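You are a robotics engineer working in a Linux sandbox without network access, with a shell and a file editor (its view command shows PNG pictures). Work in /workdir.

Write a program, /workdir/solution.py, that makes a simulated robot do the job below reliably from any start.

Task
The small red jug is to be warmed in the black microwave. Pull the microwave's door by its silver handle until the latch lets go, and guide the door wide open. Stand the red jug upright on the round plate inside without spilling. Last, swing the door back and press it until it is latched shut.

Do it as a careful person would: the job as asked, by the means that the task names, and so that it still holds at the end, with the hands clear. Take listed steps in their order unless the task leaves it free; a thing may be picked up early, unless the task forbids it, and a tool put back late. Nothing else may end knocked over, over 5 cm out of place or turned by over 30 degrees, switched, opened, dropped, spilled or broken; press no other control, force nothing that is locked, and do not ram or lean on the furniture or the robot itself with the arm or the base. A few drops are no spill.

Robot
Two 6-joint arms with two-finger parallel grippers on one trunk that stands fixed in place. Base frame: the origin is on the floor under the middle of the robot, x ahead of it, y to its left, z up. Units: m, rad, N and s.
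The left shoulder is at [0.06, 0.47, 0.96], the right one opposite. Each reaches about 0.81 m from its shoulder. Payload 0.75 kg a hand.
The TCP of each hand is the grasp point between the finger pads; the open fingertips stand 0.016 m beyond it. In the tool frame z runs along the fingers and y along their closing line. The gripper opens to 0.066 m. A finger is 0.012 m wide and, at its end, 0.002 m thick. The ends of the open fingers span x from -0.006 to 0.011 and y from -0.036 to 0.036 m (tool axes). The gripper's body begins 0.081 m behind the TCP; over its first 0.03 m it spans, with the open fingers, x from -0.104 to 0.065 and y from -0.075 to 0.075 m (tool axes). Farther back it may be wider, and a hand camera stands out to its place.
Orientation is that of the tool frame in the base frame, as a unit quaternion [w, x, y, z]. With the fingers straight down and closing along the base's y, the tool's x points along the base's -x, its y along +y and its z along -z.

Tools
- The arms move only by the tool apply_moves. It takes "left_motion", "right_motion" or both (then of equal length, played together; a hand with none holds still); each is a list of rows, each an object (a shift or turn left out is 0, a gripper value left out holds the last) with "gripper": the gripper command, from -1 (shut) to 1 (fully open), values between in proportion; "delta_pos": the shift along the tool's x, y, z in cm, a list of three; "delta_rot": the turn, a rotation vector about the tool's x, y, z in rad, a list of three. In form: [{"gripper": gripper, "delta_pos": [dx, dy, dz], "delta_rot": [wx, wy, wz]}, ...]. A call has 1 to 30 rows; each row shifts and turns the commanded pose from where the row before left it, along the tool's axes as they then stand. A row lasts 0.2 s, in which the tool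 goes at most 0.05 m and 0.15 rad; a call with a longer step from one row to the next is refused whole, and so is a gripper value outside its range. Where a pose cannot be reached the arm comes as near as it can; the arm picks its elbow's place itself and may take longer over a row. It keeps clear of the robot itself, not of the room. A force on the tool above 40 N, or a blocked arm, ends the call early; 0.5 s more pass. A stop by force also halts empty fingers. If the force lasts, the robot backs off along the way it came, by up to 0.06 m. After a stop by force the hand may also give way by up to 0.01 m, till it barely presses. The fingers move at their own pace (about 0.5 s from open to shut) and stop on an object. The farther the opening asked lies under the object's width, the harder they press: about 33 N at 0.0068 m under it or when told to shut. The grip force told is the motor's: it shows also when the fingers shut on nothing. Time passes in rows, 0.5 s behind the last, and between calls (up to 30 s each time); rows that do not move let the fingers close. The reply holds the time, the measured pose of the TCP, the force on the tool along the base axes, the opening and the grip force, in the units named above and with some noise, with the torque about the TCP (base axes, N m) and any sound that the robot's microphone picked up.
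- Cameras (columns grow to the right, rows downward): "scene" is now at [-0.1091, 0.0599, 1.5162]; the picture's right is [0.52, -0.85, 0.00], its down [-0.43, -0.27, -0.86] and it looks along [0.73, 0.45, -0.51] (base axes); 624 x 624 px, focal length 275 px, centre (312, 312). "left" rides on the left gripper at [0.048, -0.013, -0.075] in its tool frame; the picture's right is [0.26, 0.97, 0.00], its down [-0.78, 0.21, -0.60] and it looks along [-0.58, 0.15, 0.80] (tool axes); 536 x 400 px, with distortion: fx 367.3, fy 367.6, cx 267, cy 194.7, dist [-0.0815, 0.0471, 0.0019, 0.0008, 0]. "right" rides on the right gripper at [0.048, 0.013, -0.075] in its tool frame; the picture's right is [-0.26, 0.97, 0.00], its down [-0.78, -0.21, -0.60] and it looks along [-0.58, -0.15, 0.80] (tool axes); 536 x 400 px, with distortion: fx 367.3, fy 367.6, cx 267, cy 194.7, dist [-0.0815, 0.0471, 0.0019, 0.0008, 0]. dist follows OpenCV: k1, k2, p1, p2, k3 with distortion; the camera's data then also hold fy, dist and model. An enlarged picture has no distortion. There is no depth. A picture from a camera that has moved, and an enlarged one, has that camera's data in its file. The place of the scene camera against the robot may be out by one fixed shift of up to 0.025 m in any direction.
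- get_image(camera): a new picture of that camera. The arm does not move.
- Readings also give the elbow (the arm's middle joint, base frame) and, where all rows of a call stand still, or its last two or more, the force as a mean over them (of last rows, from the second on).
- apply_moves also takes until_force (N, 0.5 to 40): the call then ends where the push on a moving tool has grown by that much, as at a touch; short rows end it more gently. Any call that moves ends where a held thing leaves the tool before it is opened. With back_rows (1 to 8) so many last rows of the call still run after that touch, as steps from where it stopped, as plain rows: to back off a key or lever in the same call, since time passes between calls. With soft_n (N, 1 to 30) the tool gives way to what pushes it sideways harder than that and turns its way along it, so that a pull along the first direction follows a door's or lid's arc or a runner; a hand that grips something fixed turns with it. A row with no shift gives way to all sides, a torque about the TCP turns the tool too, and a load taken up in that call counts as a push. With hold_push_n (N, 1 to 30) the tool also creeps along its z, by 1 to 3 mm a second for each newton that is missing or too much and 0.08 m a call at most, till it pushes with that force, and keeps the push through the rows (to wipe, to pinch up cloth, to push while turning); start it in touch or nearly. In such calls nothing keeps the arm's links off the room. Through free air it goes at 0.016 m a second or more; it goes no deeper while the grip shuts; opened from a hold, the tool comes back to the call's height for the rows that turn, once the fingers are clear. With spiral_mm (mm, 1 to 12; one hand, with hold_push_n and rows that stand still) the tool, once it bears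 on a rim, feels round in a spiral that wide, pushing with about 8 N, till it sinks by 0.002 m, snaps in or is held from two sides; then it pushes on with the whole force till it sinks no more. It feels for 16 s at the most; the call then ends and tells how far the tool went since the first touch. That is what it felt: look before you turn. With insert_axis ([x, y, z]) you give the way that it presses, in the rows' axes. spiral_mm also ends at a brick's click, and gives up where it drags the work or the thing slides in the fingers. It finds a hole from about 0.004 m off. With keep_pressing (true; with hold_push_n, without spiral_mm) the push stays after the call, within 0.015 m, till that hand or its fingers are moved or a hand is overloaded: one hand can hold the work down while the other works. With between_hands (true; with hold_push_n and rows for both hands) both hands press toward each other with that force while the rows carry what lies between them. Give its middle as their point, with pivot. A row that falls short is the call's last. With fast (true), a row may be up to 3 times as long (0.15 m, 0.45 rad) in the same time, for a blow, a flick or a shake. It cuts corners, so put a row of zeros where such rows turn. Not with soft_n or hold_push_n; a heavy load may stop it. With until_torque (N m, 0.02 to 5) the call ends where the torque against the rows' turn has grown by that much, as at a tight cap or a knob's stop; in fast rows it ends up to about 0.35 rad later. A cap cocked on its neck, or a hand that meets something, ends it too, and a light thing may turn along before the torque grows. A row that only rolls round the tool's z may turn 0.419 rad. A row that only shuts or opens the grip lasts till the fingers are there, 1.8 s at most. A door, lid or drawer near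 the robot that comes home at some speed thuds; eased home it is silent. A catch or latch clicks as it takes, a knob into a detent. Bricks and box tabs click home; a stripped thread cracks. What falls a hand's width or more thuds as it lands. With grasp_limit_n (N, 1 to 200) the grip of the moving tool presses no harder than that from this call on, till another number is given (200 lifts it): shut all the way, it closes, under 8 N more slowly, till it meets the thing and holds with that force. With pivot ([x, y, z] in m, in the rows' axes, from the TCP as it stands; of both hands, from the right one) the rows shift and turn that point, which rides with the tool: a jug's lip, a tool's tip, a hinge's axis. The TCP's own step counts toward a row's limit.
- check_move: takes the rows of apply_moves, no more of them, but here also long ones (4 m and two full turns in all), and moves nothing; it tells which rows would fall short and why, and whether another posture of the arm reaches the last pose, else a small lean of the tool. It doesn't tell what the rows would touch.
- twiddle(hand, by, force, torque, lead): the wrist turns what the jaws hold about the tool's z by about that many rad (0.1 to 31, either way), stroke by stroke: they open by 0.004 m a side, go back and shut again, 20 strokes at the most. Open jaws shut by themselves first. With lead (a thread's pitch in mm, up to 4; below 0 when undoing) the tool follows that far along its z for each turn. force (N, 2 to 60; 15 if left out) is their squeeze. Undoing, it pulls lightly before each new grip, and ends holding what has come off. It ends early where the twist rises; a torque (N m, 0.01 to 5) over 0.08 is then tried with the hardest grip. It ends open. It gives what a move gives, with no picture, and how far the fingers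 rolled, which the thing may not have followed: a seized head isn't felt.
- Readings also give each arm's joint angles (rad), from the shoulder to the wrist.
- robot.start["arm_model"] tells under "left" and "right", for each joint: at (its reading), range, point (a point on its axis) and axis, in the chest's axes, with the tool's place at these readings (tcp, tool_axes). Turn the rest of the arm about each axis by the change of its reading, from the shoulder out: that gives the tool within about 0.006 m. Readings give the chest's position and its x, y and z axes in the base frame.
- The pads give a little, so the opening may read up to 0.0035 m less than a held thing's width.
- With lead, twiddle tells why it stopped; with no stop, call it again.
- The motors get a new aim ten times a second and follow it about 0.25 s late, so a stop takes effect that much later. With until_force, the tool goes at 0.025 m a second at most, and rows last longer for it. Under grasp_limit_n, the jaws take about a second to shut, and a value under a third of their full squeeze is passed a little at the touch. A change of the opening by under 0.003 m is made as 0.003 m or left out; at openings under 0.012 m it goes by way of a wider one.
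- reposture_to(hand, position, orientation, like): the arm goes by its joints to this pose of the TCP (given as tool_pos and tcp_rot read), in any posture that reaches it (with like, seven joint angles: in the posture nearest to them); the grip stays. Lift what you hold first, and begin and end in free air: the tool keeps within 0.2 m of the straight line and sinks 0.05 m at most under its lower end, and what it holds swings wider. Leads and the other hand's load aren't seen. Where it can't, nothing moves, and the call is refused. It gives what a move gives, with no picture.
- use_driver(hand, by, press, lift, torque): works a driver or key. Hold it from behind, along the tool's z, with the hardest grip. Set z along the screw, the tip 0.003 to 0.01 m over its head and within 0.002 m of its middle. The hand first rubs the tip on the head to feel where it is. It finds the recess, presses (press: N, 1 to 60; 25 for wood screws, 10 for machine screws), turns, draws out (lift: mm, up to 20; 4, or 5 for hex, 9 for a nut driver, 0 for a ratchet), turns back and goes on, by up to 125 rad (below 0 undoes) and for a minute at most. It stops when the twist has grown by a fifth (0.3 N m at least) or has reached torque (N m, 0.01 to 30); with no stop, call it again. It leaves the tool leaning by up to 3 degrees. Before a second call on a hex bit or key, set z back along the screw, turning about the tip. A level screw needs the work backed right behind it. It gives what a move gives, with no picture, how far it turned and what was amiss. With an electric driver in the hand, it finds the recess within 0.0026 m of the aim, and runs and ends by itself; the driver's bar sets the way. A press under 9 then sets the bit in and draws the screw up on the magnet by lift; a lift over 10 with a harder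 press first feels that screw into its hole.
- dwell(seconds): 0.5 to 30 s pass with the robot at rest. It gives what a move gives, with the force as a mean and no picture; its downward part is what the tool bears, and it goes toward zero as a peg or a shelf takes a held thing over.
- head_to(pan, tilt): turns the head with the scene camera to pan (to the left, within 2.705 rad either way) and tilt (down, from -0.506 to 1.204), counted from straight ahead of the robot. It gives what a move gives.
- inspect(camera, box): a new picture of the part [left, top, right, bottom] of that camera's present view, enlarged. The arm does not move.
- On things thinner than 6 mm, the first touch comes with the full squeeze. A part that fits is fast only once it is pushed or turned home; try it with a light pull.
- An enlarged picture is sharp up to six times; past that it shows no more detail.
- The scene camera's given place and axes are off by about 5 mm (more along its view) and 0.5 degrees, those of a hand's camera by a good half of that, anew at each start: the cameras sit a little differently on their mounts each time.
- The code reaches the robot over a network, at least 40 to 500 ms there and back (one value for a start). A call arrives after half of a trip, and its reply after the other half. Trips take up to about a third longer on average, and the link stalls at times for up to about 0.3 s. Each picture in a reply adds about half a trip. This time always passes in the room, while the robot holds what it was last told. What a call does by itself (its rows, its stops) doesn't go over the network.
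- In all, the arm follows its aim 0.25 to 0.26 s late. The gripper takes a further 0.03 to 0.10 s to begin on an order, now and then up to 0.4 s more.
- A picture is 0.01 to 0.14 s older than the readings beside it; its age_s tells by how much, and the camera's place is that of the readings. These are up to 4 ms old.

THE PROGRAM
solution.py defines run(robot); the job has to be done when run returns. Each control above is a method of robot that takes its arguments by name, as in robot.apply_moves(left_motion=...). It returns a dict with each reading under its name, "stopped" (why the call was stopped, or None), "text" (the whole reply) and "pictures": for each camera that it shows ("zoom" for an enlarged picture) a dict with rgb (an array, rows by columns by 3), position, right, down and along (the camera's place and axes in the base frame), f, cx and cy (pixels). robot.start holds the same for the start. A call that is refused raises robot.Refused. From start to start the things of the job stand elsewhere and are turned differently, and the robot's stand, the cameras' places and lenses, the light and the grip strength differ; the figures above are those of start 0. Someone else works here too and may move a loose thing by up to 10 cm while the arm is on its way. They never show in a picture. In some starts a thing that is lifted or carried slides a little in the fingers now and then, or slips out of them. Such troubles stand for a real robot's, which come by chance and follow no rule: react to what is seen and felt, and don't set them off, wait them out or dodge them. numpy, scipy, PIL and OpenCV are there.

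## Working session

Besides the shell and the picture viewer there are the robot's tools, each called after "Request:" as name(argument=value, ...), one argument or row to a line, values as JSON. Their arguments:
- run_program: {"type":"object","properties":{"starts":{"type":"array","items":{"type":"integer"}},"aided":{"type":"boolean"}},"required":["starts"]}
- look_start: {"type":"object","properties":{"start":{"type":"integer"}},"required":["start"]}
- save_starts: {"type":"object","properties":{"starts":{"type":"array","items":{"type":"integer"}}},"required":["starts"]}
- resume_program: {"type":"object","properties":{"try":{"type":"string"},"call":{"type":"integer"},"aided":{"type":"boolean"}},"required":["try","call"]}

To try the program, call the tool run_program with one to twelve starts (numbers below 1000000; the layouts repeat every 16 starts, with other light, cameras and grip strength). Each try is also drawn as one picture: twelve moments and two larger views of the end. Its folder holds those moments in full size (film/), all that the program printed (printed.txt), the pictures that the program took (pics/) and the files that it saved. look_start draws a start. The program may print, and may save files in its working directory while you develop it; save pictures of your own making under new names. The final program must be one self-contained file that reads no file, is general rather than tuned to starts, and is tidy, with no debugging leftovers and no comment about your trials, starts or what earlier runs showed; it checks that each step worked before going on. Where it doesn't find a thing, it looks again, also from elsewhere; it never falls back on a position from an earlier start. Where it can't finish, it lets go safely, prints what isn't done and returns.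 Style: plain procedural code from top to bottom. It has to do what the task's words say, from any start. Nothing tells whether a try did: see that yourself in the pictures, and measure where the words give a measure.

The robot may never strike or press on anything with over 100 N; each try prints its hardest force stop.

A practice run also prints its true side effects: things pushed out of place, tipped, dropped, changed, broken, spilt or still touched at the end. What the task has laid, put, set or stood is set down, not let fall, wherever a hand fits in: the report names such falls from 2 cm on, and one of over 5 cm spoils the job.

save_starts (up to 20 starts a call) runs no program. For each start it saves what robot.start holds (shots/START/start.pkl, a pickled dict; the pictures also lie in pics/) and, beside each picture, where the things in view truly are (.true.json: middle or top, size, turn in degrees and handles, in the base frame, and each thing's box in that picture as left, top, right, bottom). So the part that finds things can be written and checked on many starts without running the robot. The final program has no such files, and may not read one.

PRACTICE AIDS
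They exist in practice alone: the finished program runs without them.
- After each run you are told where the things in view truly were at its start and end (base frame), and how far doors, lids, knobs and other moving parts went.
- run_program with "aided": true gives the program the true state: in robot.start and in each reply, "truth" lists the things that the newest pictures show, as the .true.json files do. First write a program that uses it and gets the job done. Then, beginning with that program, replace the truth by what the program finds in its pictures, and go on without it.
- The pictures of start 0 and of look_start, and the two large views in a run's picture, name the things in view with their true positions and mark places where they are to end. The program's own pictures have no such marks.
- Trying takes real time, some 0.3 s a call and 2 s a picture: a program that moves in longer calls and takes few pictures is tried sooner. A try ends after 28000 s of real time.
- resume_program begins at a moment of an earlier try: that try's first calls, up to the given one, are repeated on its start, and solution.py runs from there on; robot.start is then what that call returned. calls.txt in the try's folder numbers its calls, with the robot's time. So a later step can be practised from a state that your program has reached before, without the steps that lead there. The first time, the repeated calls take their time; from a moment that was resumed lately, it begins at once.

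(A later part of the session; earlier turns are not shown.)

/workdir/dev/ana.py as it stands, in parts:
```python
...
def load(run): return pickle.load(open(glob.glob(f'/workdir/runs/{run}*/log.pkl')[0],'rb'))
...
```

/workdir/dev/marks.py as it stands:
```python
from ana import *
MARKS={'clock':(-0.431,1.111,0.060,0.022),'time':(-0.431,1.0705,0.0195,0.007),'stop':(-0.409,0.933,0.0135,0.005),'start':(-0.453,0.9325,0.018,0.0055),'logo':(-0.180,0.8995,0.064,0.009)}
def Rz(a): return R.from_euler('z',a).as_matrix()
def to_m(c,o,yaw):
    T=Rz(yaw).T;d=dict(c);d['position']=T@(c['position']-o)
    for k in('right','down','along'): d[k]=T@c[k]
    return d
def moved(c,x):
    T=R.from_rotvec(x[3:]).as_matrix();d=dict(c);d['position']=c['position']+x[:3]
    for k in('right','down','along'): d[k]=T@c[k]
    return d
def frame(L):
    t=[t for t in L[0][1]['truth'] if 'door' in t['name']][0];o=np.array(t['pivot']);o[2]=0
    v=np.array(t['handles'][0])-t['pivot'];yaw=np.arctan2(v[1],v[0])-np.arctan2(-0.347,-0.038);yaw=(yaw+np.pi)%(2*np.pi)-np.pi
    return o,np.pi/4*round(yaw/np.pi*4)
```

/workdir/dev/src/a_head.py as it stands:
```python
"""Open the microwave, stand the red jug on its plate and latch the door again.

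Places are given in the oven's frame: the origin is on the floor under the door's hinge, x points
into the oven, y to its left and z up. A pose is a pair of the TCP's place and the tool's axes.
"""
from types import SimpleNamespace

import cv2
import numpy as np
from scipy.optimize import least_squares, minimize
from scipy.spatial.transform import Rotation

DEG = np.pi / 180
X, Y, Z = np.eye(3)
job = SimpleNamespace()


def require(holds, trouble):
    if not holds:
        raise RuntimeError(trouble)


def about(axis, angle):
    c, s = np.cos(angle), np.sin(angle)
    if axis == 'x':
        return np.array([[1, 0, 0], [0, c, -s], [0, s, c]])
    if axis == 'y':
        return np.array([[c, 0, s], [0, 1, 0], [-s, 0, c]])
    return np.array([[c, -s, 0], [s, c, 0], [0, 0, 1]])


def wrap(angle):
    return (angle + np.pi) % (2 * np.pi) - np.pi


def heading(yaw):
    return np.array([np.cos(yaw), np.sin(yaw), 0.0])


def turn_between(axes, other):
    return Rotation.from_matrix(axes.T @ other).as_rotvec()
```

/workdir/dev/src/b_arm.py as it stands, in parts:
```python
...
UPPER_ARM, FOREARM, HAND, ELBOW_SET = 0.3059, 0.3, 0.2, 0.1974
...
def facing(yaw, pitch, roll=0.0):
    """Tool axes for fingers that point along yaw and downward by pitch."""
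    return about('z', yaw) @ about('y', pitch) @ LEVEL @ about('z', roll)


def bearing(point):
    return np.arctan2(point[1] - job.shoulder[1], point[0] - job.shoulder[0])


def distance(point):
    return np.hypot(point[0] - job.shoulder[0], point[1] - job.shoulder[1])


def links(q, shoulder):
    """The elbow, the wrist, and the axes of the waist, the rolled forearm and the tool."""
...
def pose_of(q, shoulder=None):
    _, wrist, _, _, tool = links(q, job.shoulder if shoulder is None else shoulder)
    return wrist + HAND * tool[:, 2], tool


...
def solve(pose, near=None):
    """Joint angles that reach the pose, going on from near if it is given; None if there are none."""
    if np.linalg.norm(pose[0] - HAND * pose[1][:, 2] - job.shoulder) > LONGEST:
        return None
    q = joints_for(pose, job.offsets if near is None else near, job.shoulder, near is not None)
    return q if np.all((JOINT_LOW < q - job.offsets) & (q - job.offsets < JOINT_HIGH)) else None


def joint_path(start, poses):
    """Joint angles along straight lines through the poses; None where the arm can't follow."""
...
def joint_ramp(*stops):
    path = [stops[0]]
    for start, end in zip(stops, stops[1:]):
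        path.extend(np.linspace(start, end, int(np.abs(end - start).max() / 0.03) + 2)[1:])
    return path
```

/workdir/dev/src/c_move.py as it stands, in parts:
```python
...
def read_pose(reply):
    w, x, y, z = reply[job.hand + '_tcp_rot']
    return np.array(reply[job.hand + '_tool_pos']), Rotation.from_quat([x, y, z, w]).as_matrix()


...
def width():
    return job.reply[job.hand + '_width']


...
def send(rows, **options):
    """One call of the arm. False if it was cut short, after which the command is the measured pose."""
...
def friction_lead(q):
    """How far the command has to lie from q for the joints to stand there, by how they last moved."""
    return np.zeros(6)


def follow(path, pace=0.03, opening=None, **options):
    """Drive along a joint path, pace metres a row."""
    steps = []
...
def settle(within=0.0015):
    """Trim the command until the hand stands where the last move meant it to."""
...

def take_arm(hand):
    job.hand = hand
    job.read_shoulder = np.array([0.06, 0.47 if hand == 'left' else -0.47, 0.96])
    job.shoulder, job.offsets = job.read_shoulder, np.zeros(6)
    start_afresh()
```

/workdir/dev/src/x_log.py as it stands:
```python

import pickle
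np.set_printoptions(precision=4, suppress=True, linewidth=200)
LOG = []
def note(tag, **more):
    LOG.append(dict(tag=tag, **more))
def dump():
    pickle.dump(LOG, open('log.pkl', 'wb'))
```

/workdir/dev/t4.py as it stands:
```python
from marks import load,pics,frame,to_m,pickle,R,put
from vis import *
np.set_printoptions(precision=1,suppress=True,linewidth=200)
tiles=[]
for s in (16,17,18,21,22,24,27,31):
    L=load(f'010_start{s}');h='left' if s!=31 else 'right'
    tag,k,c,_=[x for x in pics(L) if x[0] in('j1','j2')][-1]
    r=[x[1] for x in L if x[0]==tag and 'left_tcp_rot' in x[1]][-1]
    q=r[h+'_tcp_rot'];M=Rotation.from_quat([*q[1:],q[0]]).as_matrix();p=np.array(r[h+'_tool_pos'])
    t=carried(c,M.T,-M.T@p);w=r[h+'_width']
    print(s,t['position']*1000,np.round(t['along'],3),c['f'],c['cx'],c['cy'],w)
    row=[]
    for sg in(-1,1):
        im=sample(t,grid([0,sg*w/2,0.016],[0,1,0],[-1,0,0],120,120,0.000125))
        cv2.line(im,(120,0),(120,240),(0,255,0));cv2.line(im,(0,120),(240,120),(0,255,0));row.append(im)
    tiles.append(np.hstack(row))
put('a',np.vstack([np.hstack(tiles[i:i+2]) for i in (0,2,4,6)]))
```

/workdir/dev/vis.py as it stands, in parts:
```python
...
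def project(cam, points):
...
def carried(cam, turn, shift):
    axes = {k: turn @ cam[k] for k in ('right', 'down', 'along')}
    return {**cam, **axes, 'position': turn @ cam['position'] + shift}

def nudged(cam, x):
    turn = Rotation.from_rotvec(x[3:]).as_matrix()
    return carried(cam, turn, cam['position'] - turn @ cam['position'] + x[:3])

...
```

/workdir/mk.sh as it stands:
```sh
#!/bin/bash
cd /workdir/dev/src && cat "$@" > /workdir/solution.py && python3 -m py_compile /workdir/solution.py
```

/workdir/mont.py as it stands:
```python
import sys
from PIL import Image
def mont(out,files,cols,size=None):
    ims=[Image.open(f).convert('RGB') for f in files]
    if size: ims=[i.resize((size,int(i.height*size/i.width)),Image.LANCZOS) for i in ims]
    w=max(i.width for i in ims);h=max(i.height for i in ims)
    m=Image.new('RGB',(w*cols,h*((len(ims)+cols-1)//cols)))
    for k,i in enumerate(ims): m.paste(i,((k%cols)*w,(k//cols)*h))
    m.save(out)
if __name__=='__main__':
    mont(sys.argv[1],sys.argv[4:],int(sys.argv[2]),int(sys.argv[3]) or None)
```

View /workdir/pics/m.png

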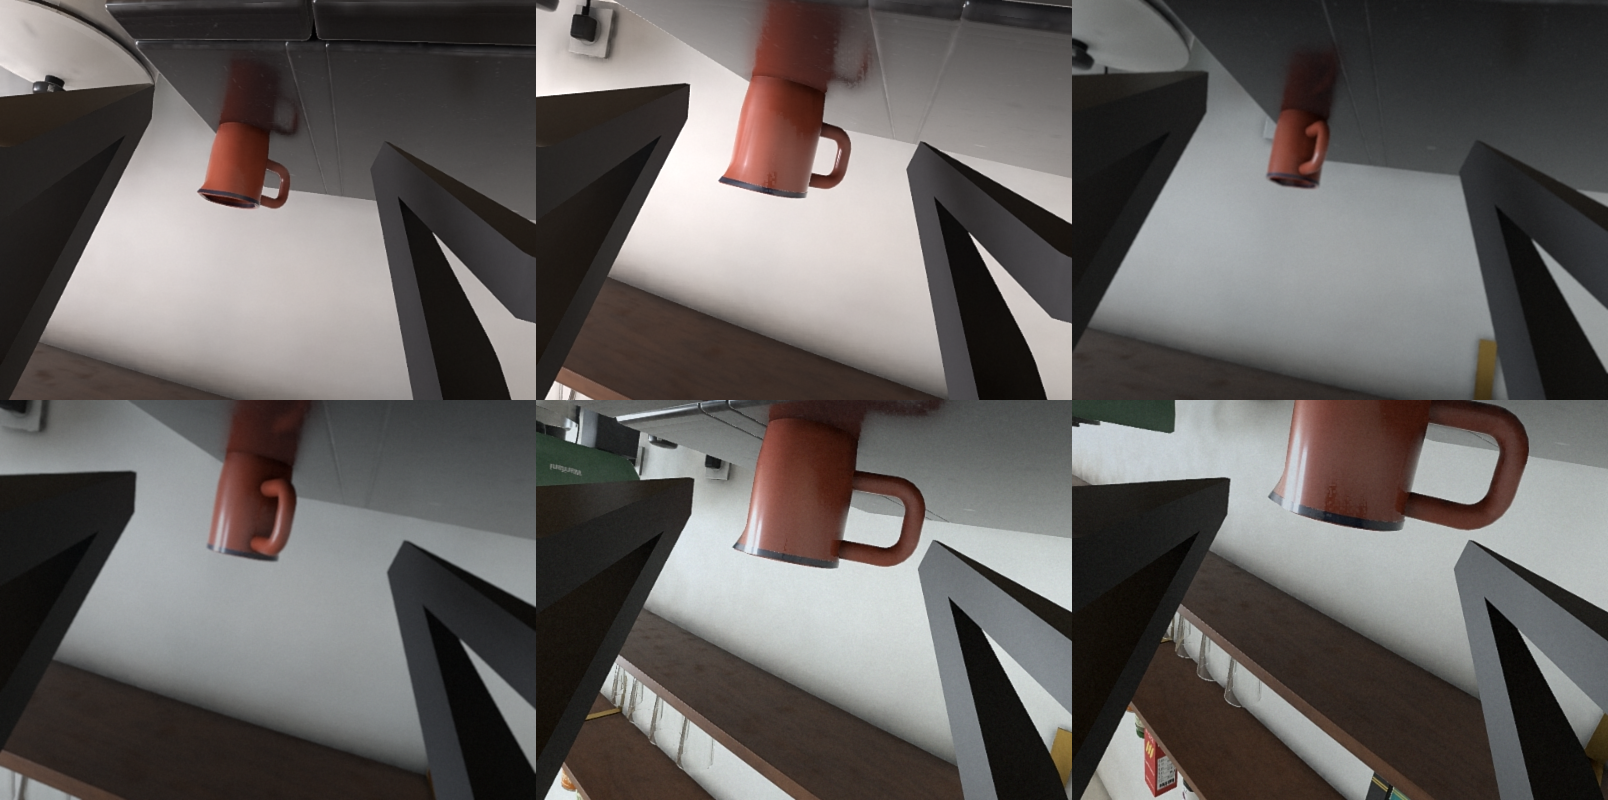

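```bash
cd /workdir/dev; cat ana.py; python3 t4.py | tail -8
```

```text
import numpy as np, pickle, cv2, json, glob
from scipy.spatial.transform import Rotation as R
from scipy.optimize import least_squares
np.set_printoptions(precision=4,suppress=True,linewidth=200)
def load(run): return pickle.load(open(glob.glob(f'/workdir/runs/{run}*/log.pkl')[0],'rb'))
def pics(L):
    return [(tag,k,c,r) for tag,r,_,_ in L for k,c in r['pictures'].items()]
def proj(c,P):
    d=np.asarray(P,float)-c['position'];z=d@c['along'];x=d@c['right']/z;y=d@c['down']/z
    if 'dist' in c:
        k1,k2,p1,p2,k3=c['dist'];r2=x*x+y*y;f=1+k1*r2+k2*r2*r2
        x,y=x*f+2*p1*x*y+p2*(r2+2*x*x),y*f+p1*(r2+2*y*y)+2*p2*x*y
    return np.stack([c['cx']+c['f']*x,c['cy']+c.get('fy',c['f'])*y],-1)
def rect(c,o,u,v,w,h,res):
    a,b=np.meshgrid(np.arange(int(w/res))*res,np.arange(int(h/res))*res)
    P=np.asarray(o)+a[...,None]*np.asarray(u)+b[...,None]*np.asarray(v)
    m=(proj(c,P)-0.5).astype(np.float32)
    return cv2.remap(c['rgb'],m[...,0],m[...,1],cv2.INTER_LINEAR)
def put(name,im): cv2.imwrite('/workdir/pics/'+name+'.png',im[...,::-1])
16 [ 47.8 -12.5 -74.8] [-0.6  0.2  0.8] 367.3 267.0 194.7 0.0659
17 [ 47.4 -13.4 -75. ] [-0.6  0.2  0.8] 367.3 267.0 194.7 0.066
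18 [ 48.1 -12.  -74.5] [-0.6  0.2  0.8] 367.3 267.0 194.7 0.0661
21 [ 47.9 -12.6 -75.5] [-0.6  0.2  0.8] 367.3 267.0 194.7 0.066
22 [ 48.  -12.7 -74.4] [-0.6  0.2  0.8] 367.3 267.0 194.7 0.066
24 [ 48.1 -12.  -74. ] [-0.6  0.2  0.8] 367.3 267.0 194.7 0.0659
27 [ 47.1 -13.3 -73.7] [-0.6  0.2  0.8] 367.3 267.0 194.7 0.0659
31 [ 48.7  12.1 -73.6] [-0.6 -0.2  0.8] 367.3 267.0 194.7 0.0661
```

View /workdir/pics/a.png

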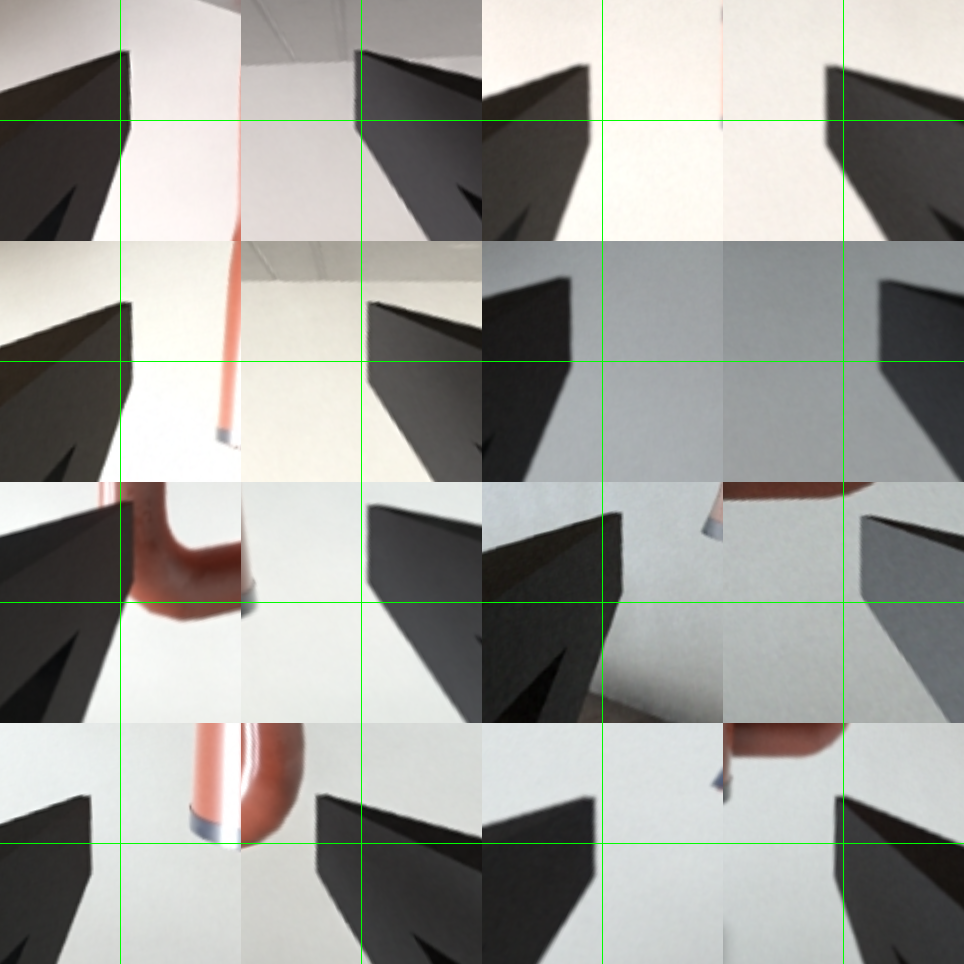

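```bash
cd /workdir
ls runs/011_start17/pics | tr '\n' ' '; ls runs/012_start17/pics | tr '\n' ' '; python3 mont.py pics/m.png 3 600 runs/011_start17/pics/03{3,5}_left.png runs/011_start17/pics/036_zoom.png; cat dev/e6.py
```

```text
000_left.json 000_left.png 000_right.json 000_right.png 000_scene.json 000_scene.png 018_scene.json 018_scene.png 019_zoom.json 019_zoom.png 033_left.json 033_left.png 035_left.json 035_left.png 036_zoom.json 036_zoom.png 037_zoom.json 037_zoom.png 038_scene.json 038_scene.png 044_left.json 044_left.png 045_zoom.json 045_zoom.png 051_left.json 051_left.png 053_left.json 053_left.png 056_left.json 056_left.png 058_left.json 058_left.png 059_zoom.json 059_zoom.png def run(robot):
    o,yaw=mframe(robot)
    init(robot,'right')
    pull_drawer([0.548,o[1]-0.623-0.125,0.745],0.2,-1)
    go(jway(*inplane([0.25,-0.55,1.15],80)),grip=1)
    robot.head_to(pan=0.1,tilt=0.9);c=pic('scene');G['scene']=c;print(things())
    zoom([0.45,o[1]-0.74,0.72],110);print(things())
    last=G['last'];init(robot,'left');
    pull_drawer([0.548,min(o[1]-0.2,0.47),0.745],0.25,1)
    go(jway(*inplane([0.42,o[1]-0.25,0.95],110)),grip=1,tag='look');pic('left');print(things())
    go(jway(*inplane([0.42,o[1]-0.25,0.87],110)),grip=1,tag='look');pic('left')
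    zoom([0.45,o[1]-0.25,0.72],70)
    save()
```

View /workdir/pics/m.png

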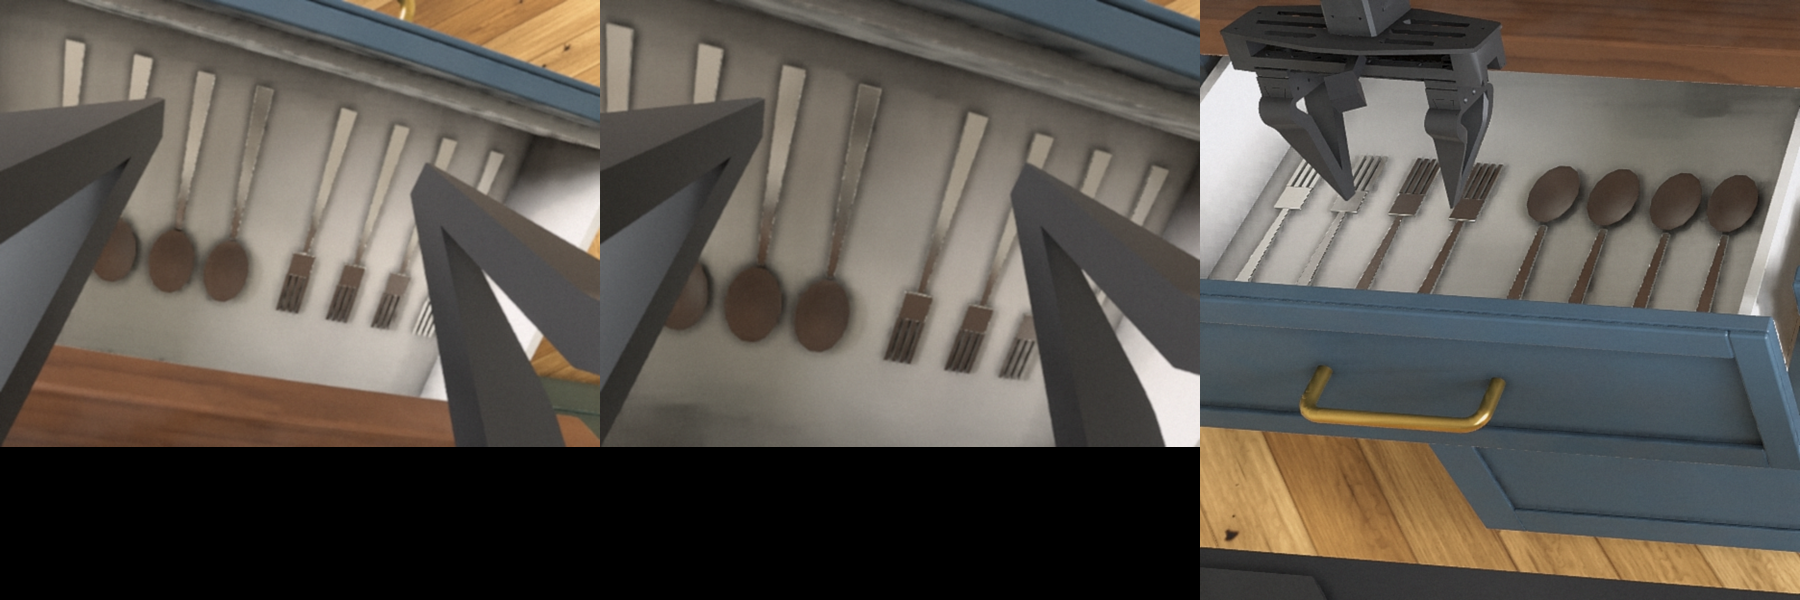

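```bash
cd /workdir/dev/src; git -C /workdir status >/dev/null 2>&1; mv c_move.py d_move.py
python3 - <<'E'
s=open('d_move.py').read()
s=s.replace('''    """How far the command has to lie from q for the joints to stand there, by how they last moved."""
    return np.zeros(6)
''','''    """How far the command has to lie from q for the joints to stand there, by how they last moved."""
    lever = distance(links(q, job.shoulder)[1])
    friction = np.array([0.15, 0.44 + 1.5 * lever, 0.43, 0.2, 0.2, 0.2])
    sag = np.array([0, 3.2 * lever - 0.5, 0.3, 0, 0, 0])
    return (job.slip * friction - sag) * DEG
''')
s=s[:s.index('def take_arm')]+'''def travel(pose, opening=None):
    """Go to a pose through free air."""
    goal = solve(pose)
    require(goal is not None, 'a pose is out of reach')
    for _ in range(2):
        if follow(route(goal), 0.04, opening):
            return settle()
    require(False, 'the arm was stopped on its way')


def glide(*poses, pace=0.02, opening=None, **options):
    """Go along straight lines through the poses. False if the arm was stopped."""
    path = joint_path(job.q, poses)
    require(path is not None, "the arm can't follow a line")
    return follow(path, pace, opening, **options)


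def grip(opening, **options):
    send([{'gripper': opening / 0.033 - 1}], **options)
    return width()


def moved(pose, shift):
    return pose[0] + shift, pose[1]


def backed(pose, length):
    return moved(pose, -length * pose[1][:, 2])
'''
open('d_move.py','w').write(s)
E
cat > c_room.py <<'E'


# ---------------------------------------------------------------- the room

COUNTER_TOP, OVEN_TOP = 0.86, 1.15
FURNITURE = np.array([[[-0.06, -2.5, 0.0], [0.6, 0.06, COUNTER_TOP]],       # sideboard
                      [[0.0, -0.489, 0.8], [0.4, 0.0, OVEN_TOP]],           # oven
                      [[-0.02, -0.452, 0.995], [0.0, -0.41, 1.04]],         # its dial
                      [[0.04, -0.95, 0.8], [0.4, -0.58, 1.12]],             # rice cooker
                      [[0.2, -2.5, 1.42], [0.6, 0.1, 2.0]]])                # shelves
DOOR = np.array([[[0.0, -0.374, 0.872], [0.028, 0.0, OVEN_TOP]],            # leaf
                 [[-0.045, -0.354, 0.915], [0.0, -0.34, 1.105]]])           # handle
PLATFORM = np.array([[[-1.0, -0.75, 0.0], [0.21, 0.75, 0.83]]])             # in the base frame
HAND_BALLS = np.array([[0.0, -0.06, -0.096, 0.023], [0.0, 0.0, -0.1, 0.032], [0.0, 0.06, -0.096, 0.023],
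                       [0.046, -0.01, -0.082, 0.019], [0.046, 0.01, -0.082, 0.019],
                       [-0.077, 0.0, -0.112, 0.03], [-0.042, 0.0, -0.135, 0.022],
                       [0.0, 0.0, -0.15, 0.035], [0.0, 0.0, -0.2, 0.04]])
FINGER_BALLS = np.array([[0.002, 0.002, 0.01, 0.006], [0.0, 0.008, -0.012, 0.01],
                         [0.0, 0.014, -0.036, 0.015], [0.0, 0.018, -0.062, 0.02]])


def balls(q, opening):
    """Centres and radii of balls that cover the arm; those of the two fingers come first."""
    elbow, wrist, _, _, tool = links(q, job.shoulder)
    finger = FINGER_BALLS + [0, opening / 2, 0, 0]
    hand = np.vstack([finger, finger * [1, -1, 1, 1], HAND_BALLS, job.load])
    share = np.linspace(0, 1, 7)[:, None]
    centres = np.vstack([wrist + (hand[:, :3] + HAND * Z) @ tool.T, elbow + share * (wrist - elbow),
                         elbow + share[:-2] * (job.shoulder - elbow)])
    return centres, np.r_[hand[:, 3], np.full(12, 0.035)]


def gap(points, boxes):
    beyond = np.maximum(boxes[:, 0] - points[:, None], points[:, None] - boxes[:, 1])
    return (np.linalg.norm(np.maximum(beyond, 0), axis=2) + np.minimum(beyond.max(2), 0)).min(1)


def clearance(q):
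    centres, radii = balls(q, 0.066)
    drawer = [[-0.09 - job.drawer, -0.45, 0.68], [0.0, -0.01, 0.81]]
    gaps = np.minimum.reduce([gap(centres, np.array([*FURNITURE, drawer, job.jug_box])),
                              gap(centres @ about('z', -job.door), DOOR),
                              gap((centres - job.shoulder) @ job.base_axes + job.read_shoulder, PLATFORM)])
    return (gaps - radii).min()


def route(goal):
    """The shortest of many joint paths to the goal that keeps clear of the room."""
    start, dice = job.q, np.random.default_rng(0)
    need = min(0.025, clearance(start) - 0.004, clearance(goal) - 0.004)
    weight = np.array([1.5, 1.5, 1.0, 0.3, 0.6, 0.2])

    def posture(like):
        return like * [1, 0, 0, 1, 0, 1] + dice.uniform([-0.4, -1.0, 0.7, 0, 0.3, 0], [0.4, 0.4, 2.4, 0, 2.0, 0])

    ways = [[start, goal]] + [[start, posture((start + goal) / 2), goal] for _ in range(150)]
    ways += [[start, posture(start), posture(goal), goal] for _ in range(600)]
    for way in sorted(ways, key=lambda stops: np.linalg.norm(np.diff(stops, axis=0) * weight, axis=1).sum()):
        path = joint_ramp(*way)
        if all(clearance(q) > need for q in path[::9] + path):
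            return path
    require(False, 'there is no free way for the arm')
E
cat > ../stands.py <<'E'
import sys,os;sys.path[:0]=['/workdir','/workdir/dev']
from solution import *
STANDS={'A':((.632,.623),0,'left'),'B':((.632,.723),0,'left'),'C':((.431,.675),45,'left'),'D':((.605,-.289),-45,'right')}
LAYOUT='ABABAABBCABBAABD'.replace('ABABAABB','ABABAAAB')
def stand(n):
    o,yaw,h=STANDS[n];job.hand=h;job.read_shoulder=np.array([.06,.47 if h=='left' else -.47,.96]);job.base_axes=about('z',-yaw*DEG)
    job.shoulder=job.base_axes@(job.read_shoulder-[*o,0]);job.offsets=np.array([-yaw*DEG,0,0,0,0,0.]);job.load=np.zeros((0,4));job.door=0;job.drawer=0
    job.jug_box=[[0.03,-0.489,1.15],[0.33,-0.2,1.22]]
E
cd /workdir; ./mk.sh a_head.py b_arm.py c_room.py d_move.py x_log.py
cat > dev/t8.py <<'E'
from stands import *
from vis import project,carried,nudged
import pickle
st=pickle.load(open('/workdir/shots/0/start.pkl','rb'))
MK=np.array([[0,-0.4297,1.1103],[0,-0.4312,1.0696],[0,-0.4308,0.9314],[0,-0.1794,0.8984]]);HS=[(.036,.015),(.018,.01),(.038,.009),(.04,.011)]
SIG=np.r_[np.radians([3,.4,.5,2,1.5,1.5]),.015,.015,.003,[.004]*3,[.005]*3]
def model(q,x):
    p,M=pose_of(q+x[:6],job.shoulder+x[6:9]);return carried(nudged(mount,x[9:]),M,p),p,M
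def vis(q,m=25):
    c,p,M=model(q,np.zeros(15));out=[]
    for k,(P,(a,b)) in enumerate(zip(MK,HS)):
        C=P+np.array([[0,i*a,j*b] for i in(-1,0,1) for j in(-1,1)]);uv=project(c,C);T=(C-p)@M-mount['position'];T=mount['position']+T*((.016-mount['position'][2])/T[:,2:]);u=abs(T[:,1])-.033;v=.0025-T[:,0]
        hid=(v>-.011+.3*u)&(u>np.maximum(0,.3*(v-.005))-.006);ray=P-c['position']
        if (uv>m).all() and (uv<[536-m,400-m]).all() and not hid.any() and ray[0]/np.linalg.norm(ray)>.55 and np.linalg.norm(ray)<.45 and ((C-c['position'])@c['along']>0).all(): out.append(k)
    return out
def jac(f): 
    f0=f(np.zeros(15));return np.array([(f(1e-5*e)-f0)/1e-5 for e in np.eye(15)]).T*SIG
def info(q,ks):
    c=model(q,np.zeros(15))[0];g=np.hypot(.0005*367/np.linalg.norm(MK[ks]-c['position'],axis=1),.5)[:,None]
    J=jac(lambda x:(project(model(q,x)[0],MK[ks])/g).ravel());return J.T@J
if __name__=='__main__':
  for n in 'ACD':
    stand(n);job.reply=st;p,M=read_pose(st);mount=carried(st['pictures'][job.hand],M.T,-M.T@p)
    tips=np.array([[.0025,s*.033,.016] for s in(-1,1)]);J=jac(lambda x:project(nudged(mount,x[9:]),tips).ravel()/1.2);H=np.eye(15)+J.T@J
    T=[((-.038,-.347,1.04),50),((-.347,.038,1.04),60),((-.084,-.233,.745),40),((-.18,-.25,.71),80),((-.07,-.505,.875),80),((.11,-.25,1.195),15),((.194,-.195,.96),15)]
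    T=[solve((np.array(P),facing(bearing(P),pt*DEG))) for P,pt in T];T=[jac(lambda x:model(q,x)[1]) for q in T if q is not None]
    cand=[];rng=np.random.default_rng(0)
    for i in range(30000):
        P=np.round(rng.uniform([-.3,-.6,.92],[-.08,-.15,1.22]),2);yw,pt,ro=rng.integers(-10,10)*5,rng.integers(2,16)*5,rng.choice([0,0,0,-40,40,-80,80])
        q=solve((P,facing(yw*DEG,pt*DEG,ro*DEG)))
        if q is None or abs(q[4])<.4 or abs(q[3])>1.2: continue
        if n=='A':
            stand('B');qb=solve((P,facing(yw*DEG,pt*DEG,ro*DEG)));ok=qb is not None and abs(qb[4])>.4 and abs(qb[3])<1.2;stand('A')
            if not ok: continue
        ks=vis(q)
        if 0 in ks and len(ks)>1 and clearance(q)>.05: cand.append((P,yw,pt,ro,ks,info(q,ks)))
    print(n,len(cand))
    err=lambda H:np.array([np.sqrt(np.diag(J@np.linalg.solve(H,J.T))) for J in T])*1000
    for k in range(6):
        b=min(cand,key=lambda c:(err(H+c[5])**2).sum());H=H+b[5];print(b[:5],np.round(np.linalg.norm(err(H),axis=1),1))
    print(np.round(err(H),1).tolist())
E
cd dev; time python3 t8.py
```

```text
A 1744
(array([-0.16, -0.35,  1.04]), np.int64(-30), np.int64(45), np.int64(0), [0, 1, 2]) [ 4.  13.2  7.5  6.9  5.2  6.1  8.7]
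(array([-0.23, -0.43,  1.02]), np.int64(5), np.int64(35), np.int64(0), [0, 1, 2, 3]) [1.9 5.1 2.8 2.8 2.5 3.  3.5]
(array([-0.2 , -0.54,  1.21]), np.int64(15), np.int64(25), np.int64(-80), [0, 1, 2]) [1.3 3.4 1.9 2.1 1.6 1.7 2. ]
(array([-0.16, -0.18,  1.08]), np.int64(-50), np.int64(60), np.int64(0), [0, 1, 3]) [1.  2.6 1.5 1.6 1.4 1.3 1.7]
(array([-0.14, -0.54,  0.97]), np.int64(40), np.int64(30), np.int64(0), [0, 1, 2]) [0.8 2.1 1.2 1.3 1.  1.  1.3]
(array([-0.26, -0.45,  1.16]), np.int64(-30), np.int64(25), np.int64(0), [0, 1]) [0.7 1.9 1.  1.2 0.9 1.  1.1]
[[0.5, 0.3, 0.4], [1.3, 1.2, 0.7], [0.7, 0.5, 0.5], [0.7, 0.7, 0.5], [0.6, 0.4, 0.5], [0.7, 0.5, 0.5], [0.7, 0.7, 0.6]]
C 982
(array([-0.13, -0.4 ,  1.07]), np.int64(-50), np.int64(40), np.int64(-40), [0, 1, 2]) [4.2 7.9 6.8 6.4 9.1]
(array([-0.28, -0.36,  1.04]), np.int64(-10), np.int64(45), np.int64(0), [0, 1, 2, 3]) [1.8 2.9 2.8 2.4 2.8]
(array([-0.16, -0.18,  1.08]), np.int64(-50), np.int64(60), np.int64(0), [0, 1, 3]) [1.3 2.1 2.1 1.8 2.1]
(array([-0.14, -0.35,  0.93]), np.int64(-40), np.int64(10), np.int64(0), [0, 1, 2]) [1.  1.5 1.7 1.3 1.7]
(array([-0.2 , -0.34,  1.13]), np.int64(5), np.int64(70), np.int64(40), [0, 1, 2, 3]) [0.8 1.2 1.4 1.1 1.3]
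(array([-0.25, -0.19,  1.08]), np.int64(-40), np.int64(30), np.int64(80), [0, 1]) [0.7 1.  1.2 1.  1.2]
[[0.3, 0.4, 0.4], [0.6, 0.6, 0.6], [0.5, 0.9, 0.6], [0.6, 0.6, 0.4], [0.7, 0.9, 0.4]]
D 1320
(array([-0.24, -0.16,  1.04]), np.int64(10), np.int64(15), np.int64(80), [0, 1, 3]) [11.4 17.4 10.8 10.1 13.2 14.2 15.5]
(array([-0.23, -0.44,  0.98]), np.int64(35), np.int64(30), np.int64(40), [0, 1, 2]) [3.8 9.9 4.8 4.6 5.  5.3 6.7]
(array([-0.14, -0.44,  1.1 ]), np.int64(5), np.int64(60), np.int64(0), [0, 1, 2]) [1.9 6.1 3.2 3.1 3.1 2.9 4.1]
(array([-0.12, -0.44,  1.06]), np.int64(45), np.int64(30), np.int64(40), [0, 1, 2]) [1.3 4.8 2.5 2.6 2.  2.  2.8]
(array([-0.23, -0.33,  0.93]), np.int64(-45), np.int64(25), np.int64(-40), [0, 1, 2]) [1.  4.4 1.9 2.1 1.2 1.7 2.4]
(array([-0.24, -0.16,  1.04]), np.int64(10), np.int64(15), np.int64(80), [0, 1, 3]) [0.9 3.7 1.6 1.8 1.1 1.5 2. ]
[[0.7, 0.4, 0.5], [2.8, 2.3, 0.7], [1.3, 0.7, 0.7], [1.2, 1.3, 0.5], [0.9, 0.6, 0.4], [1.2, 0.7, 0.6], [1.5, 1.2, 0.7]]
real	0m25.525s
user	0m25.527s
sys	0m0.092s
```

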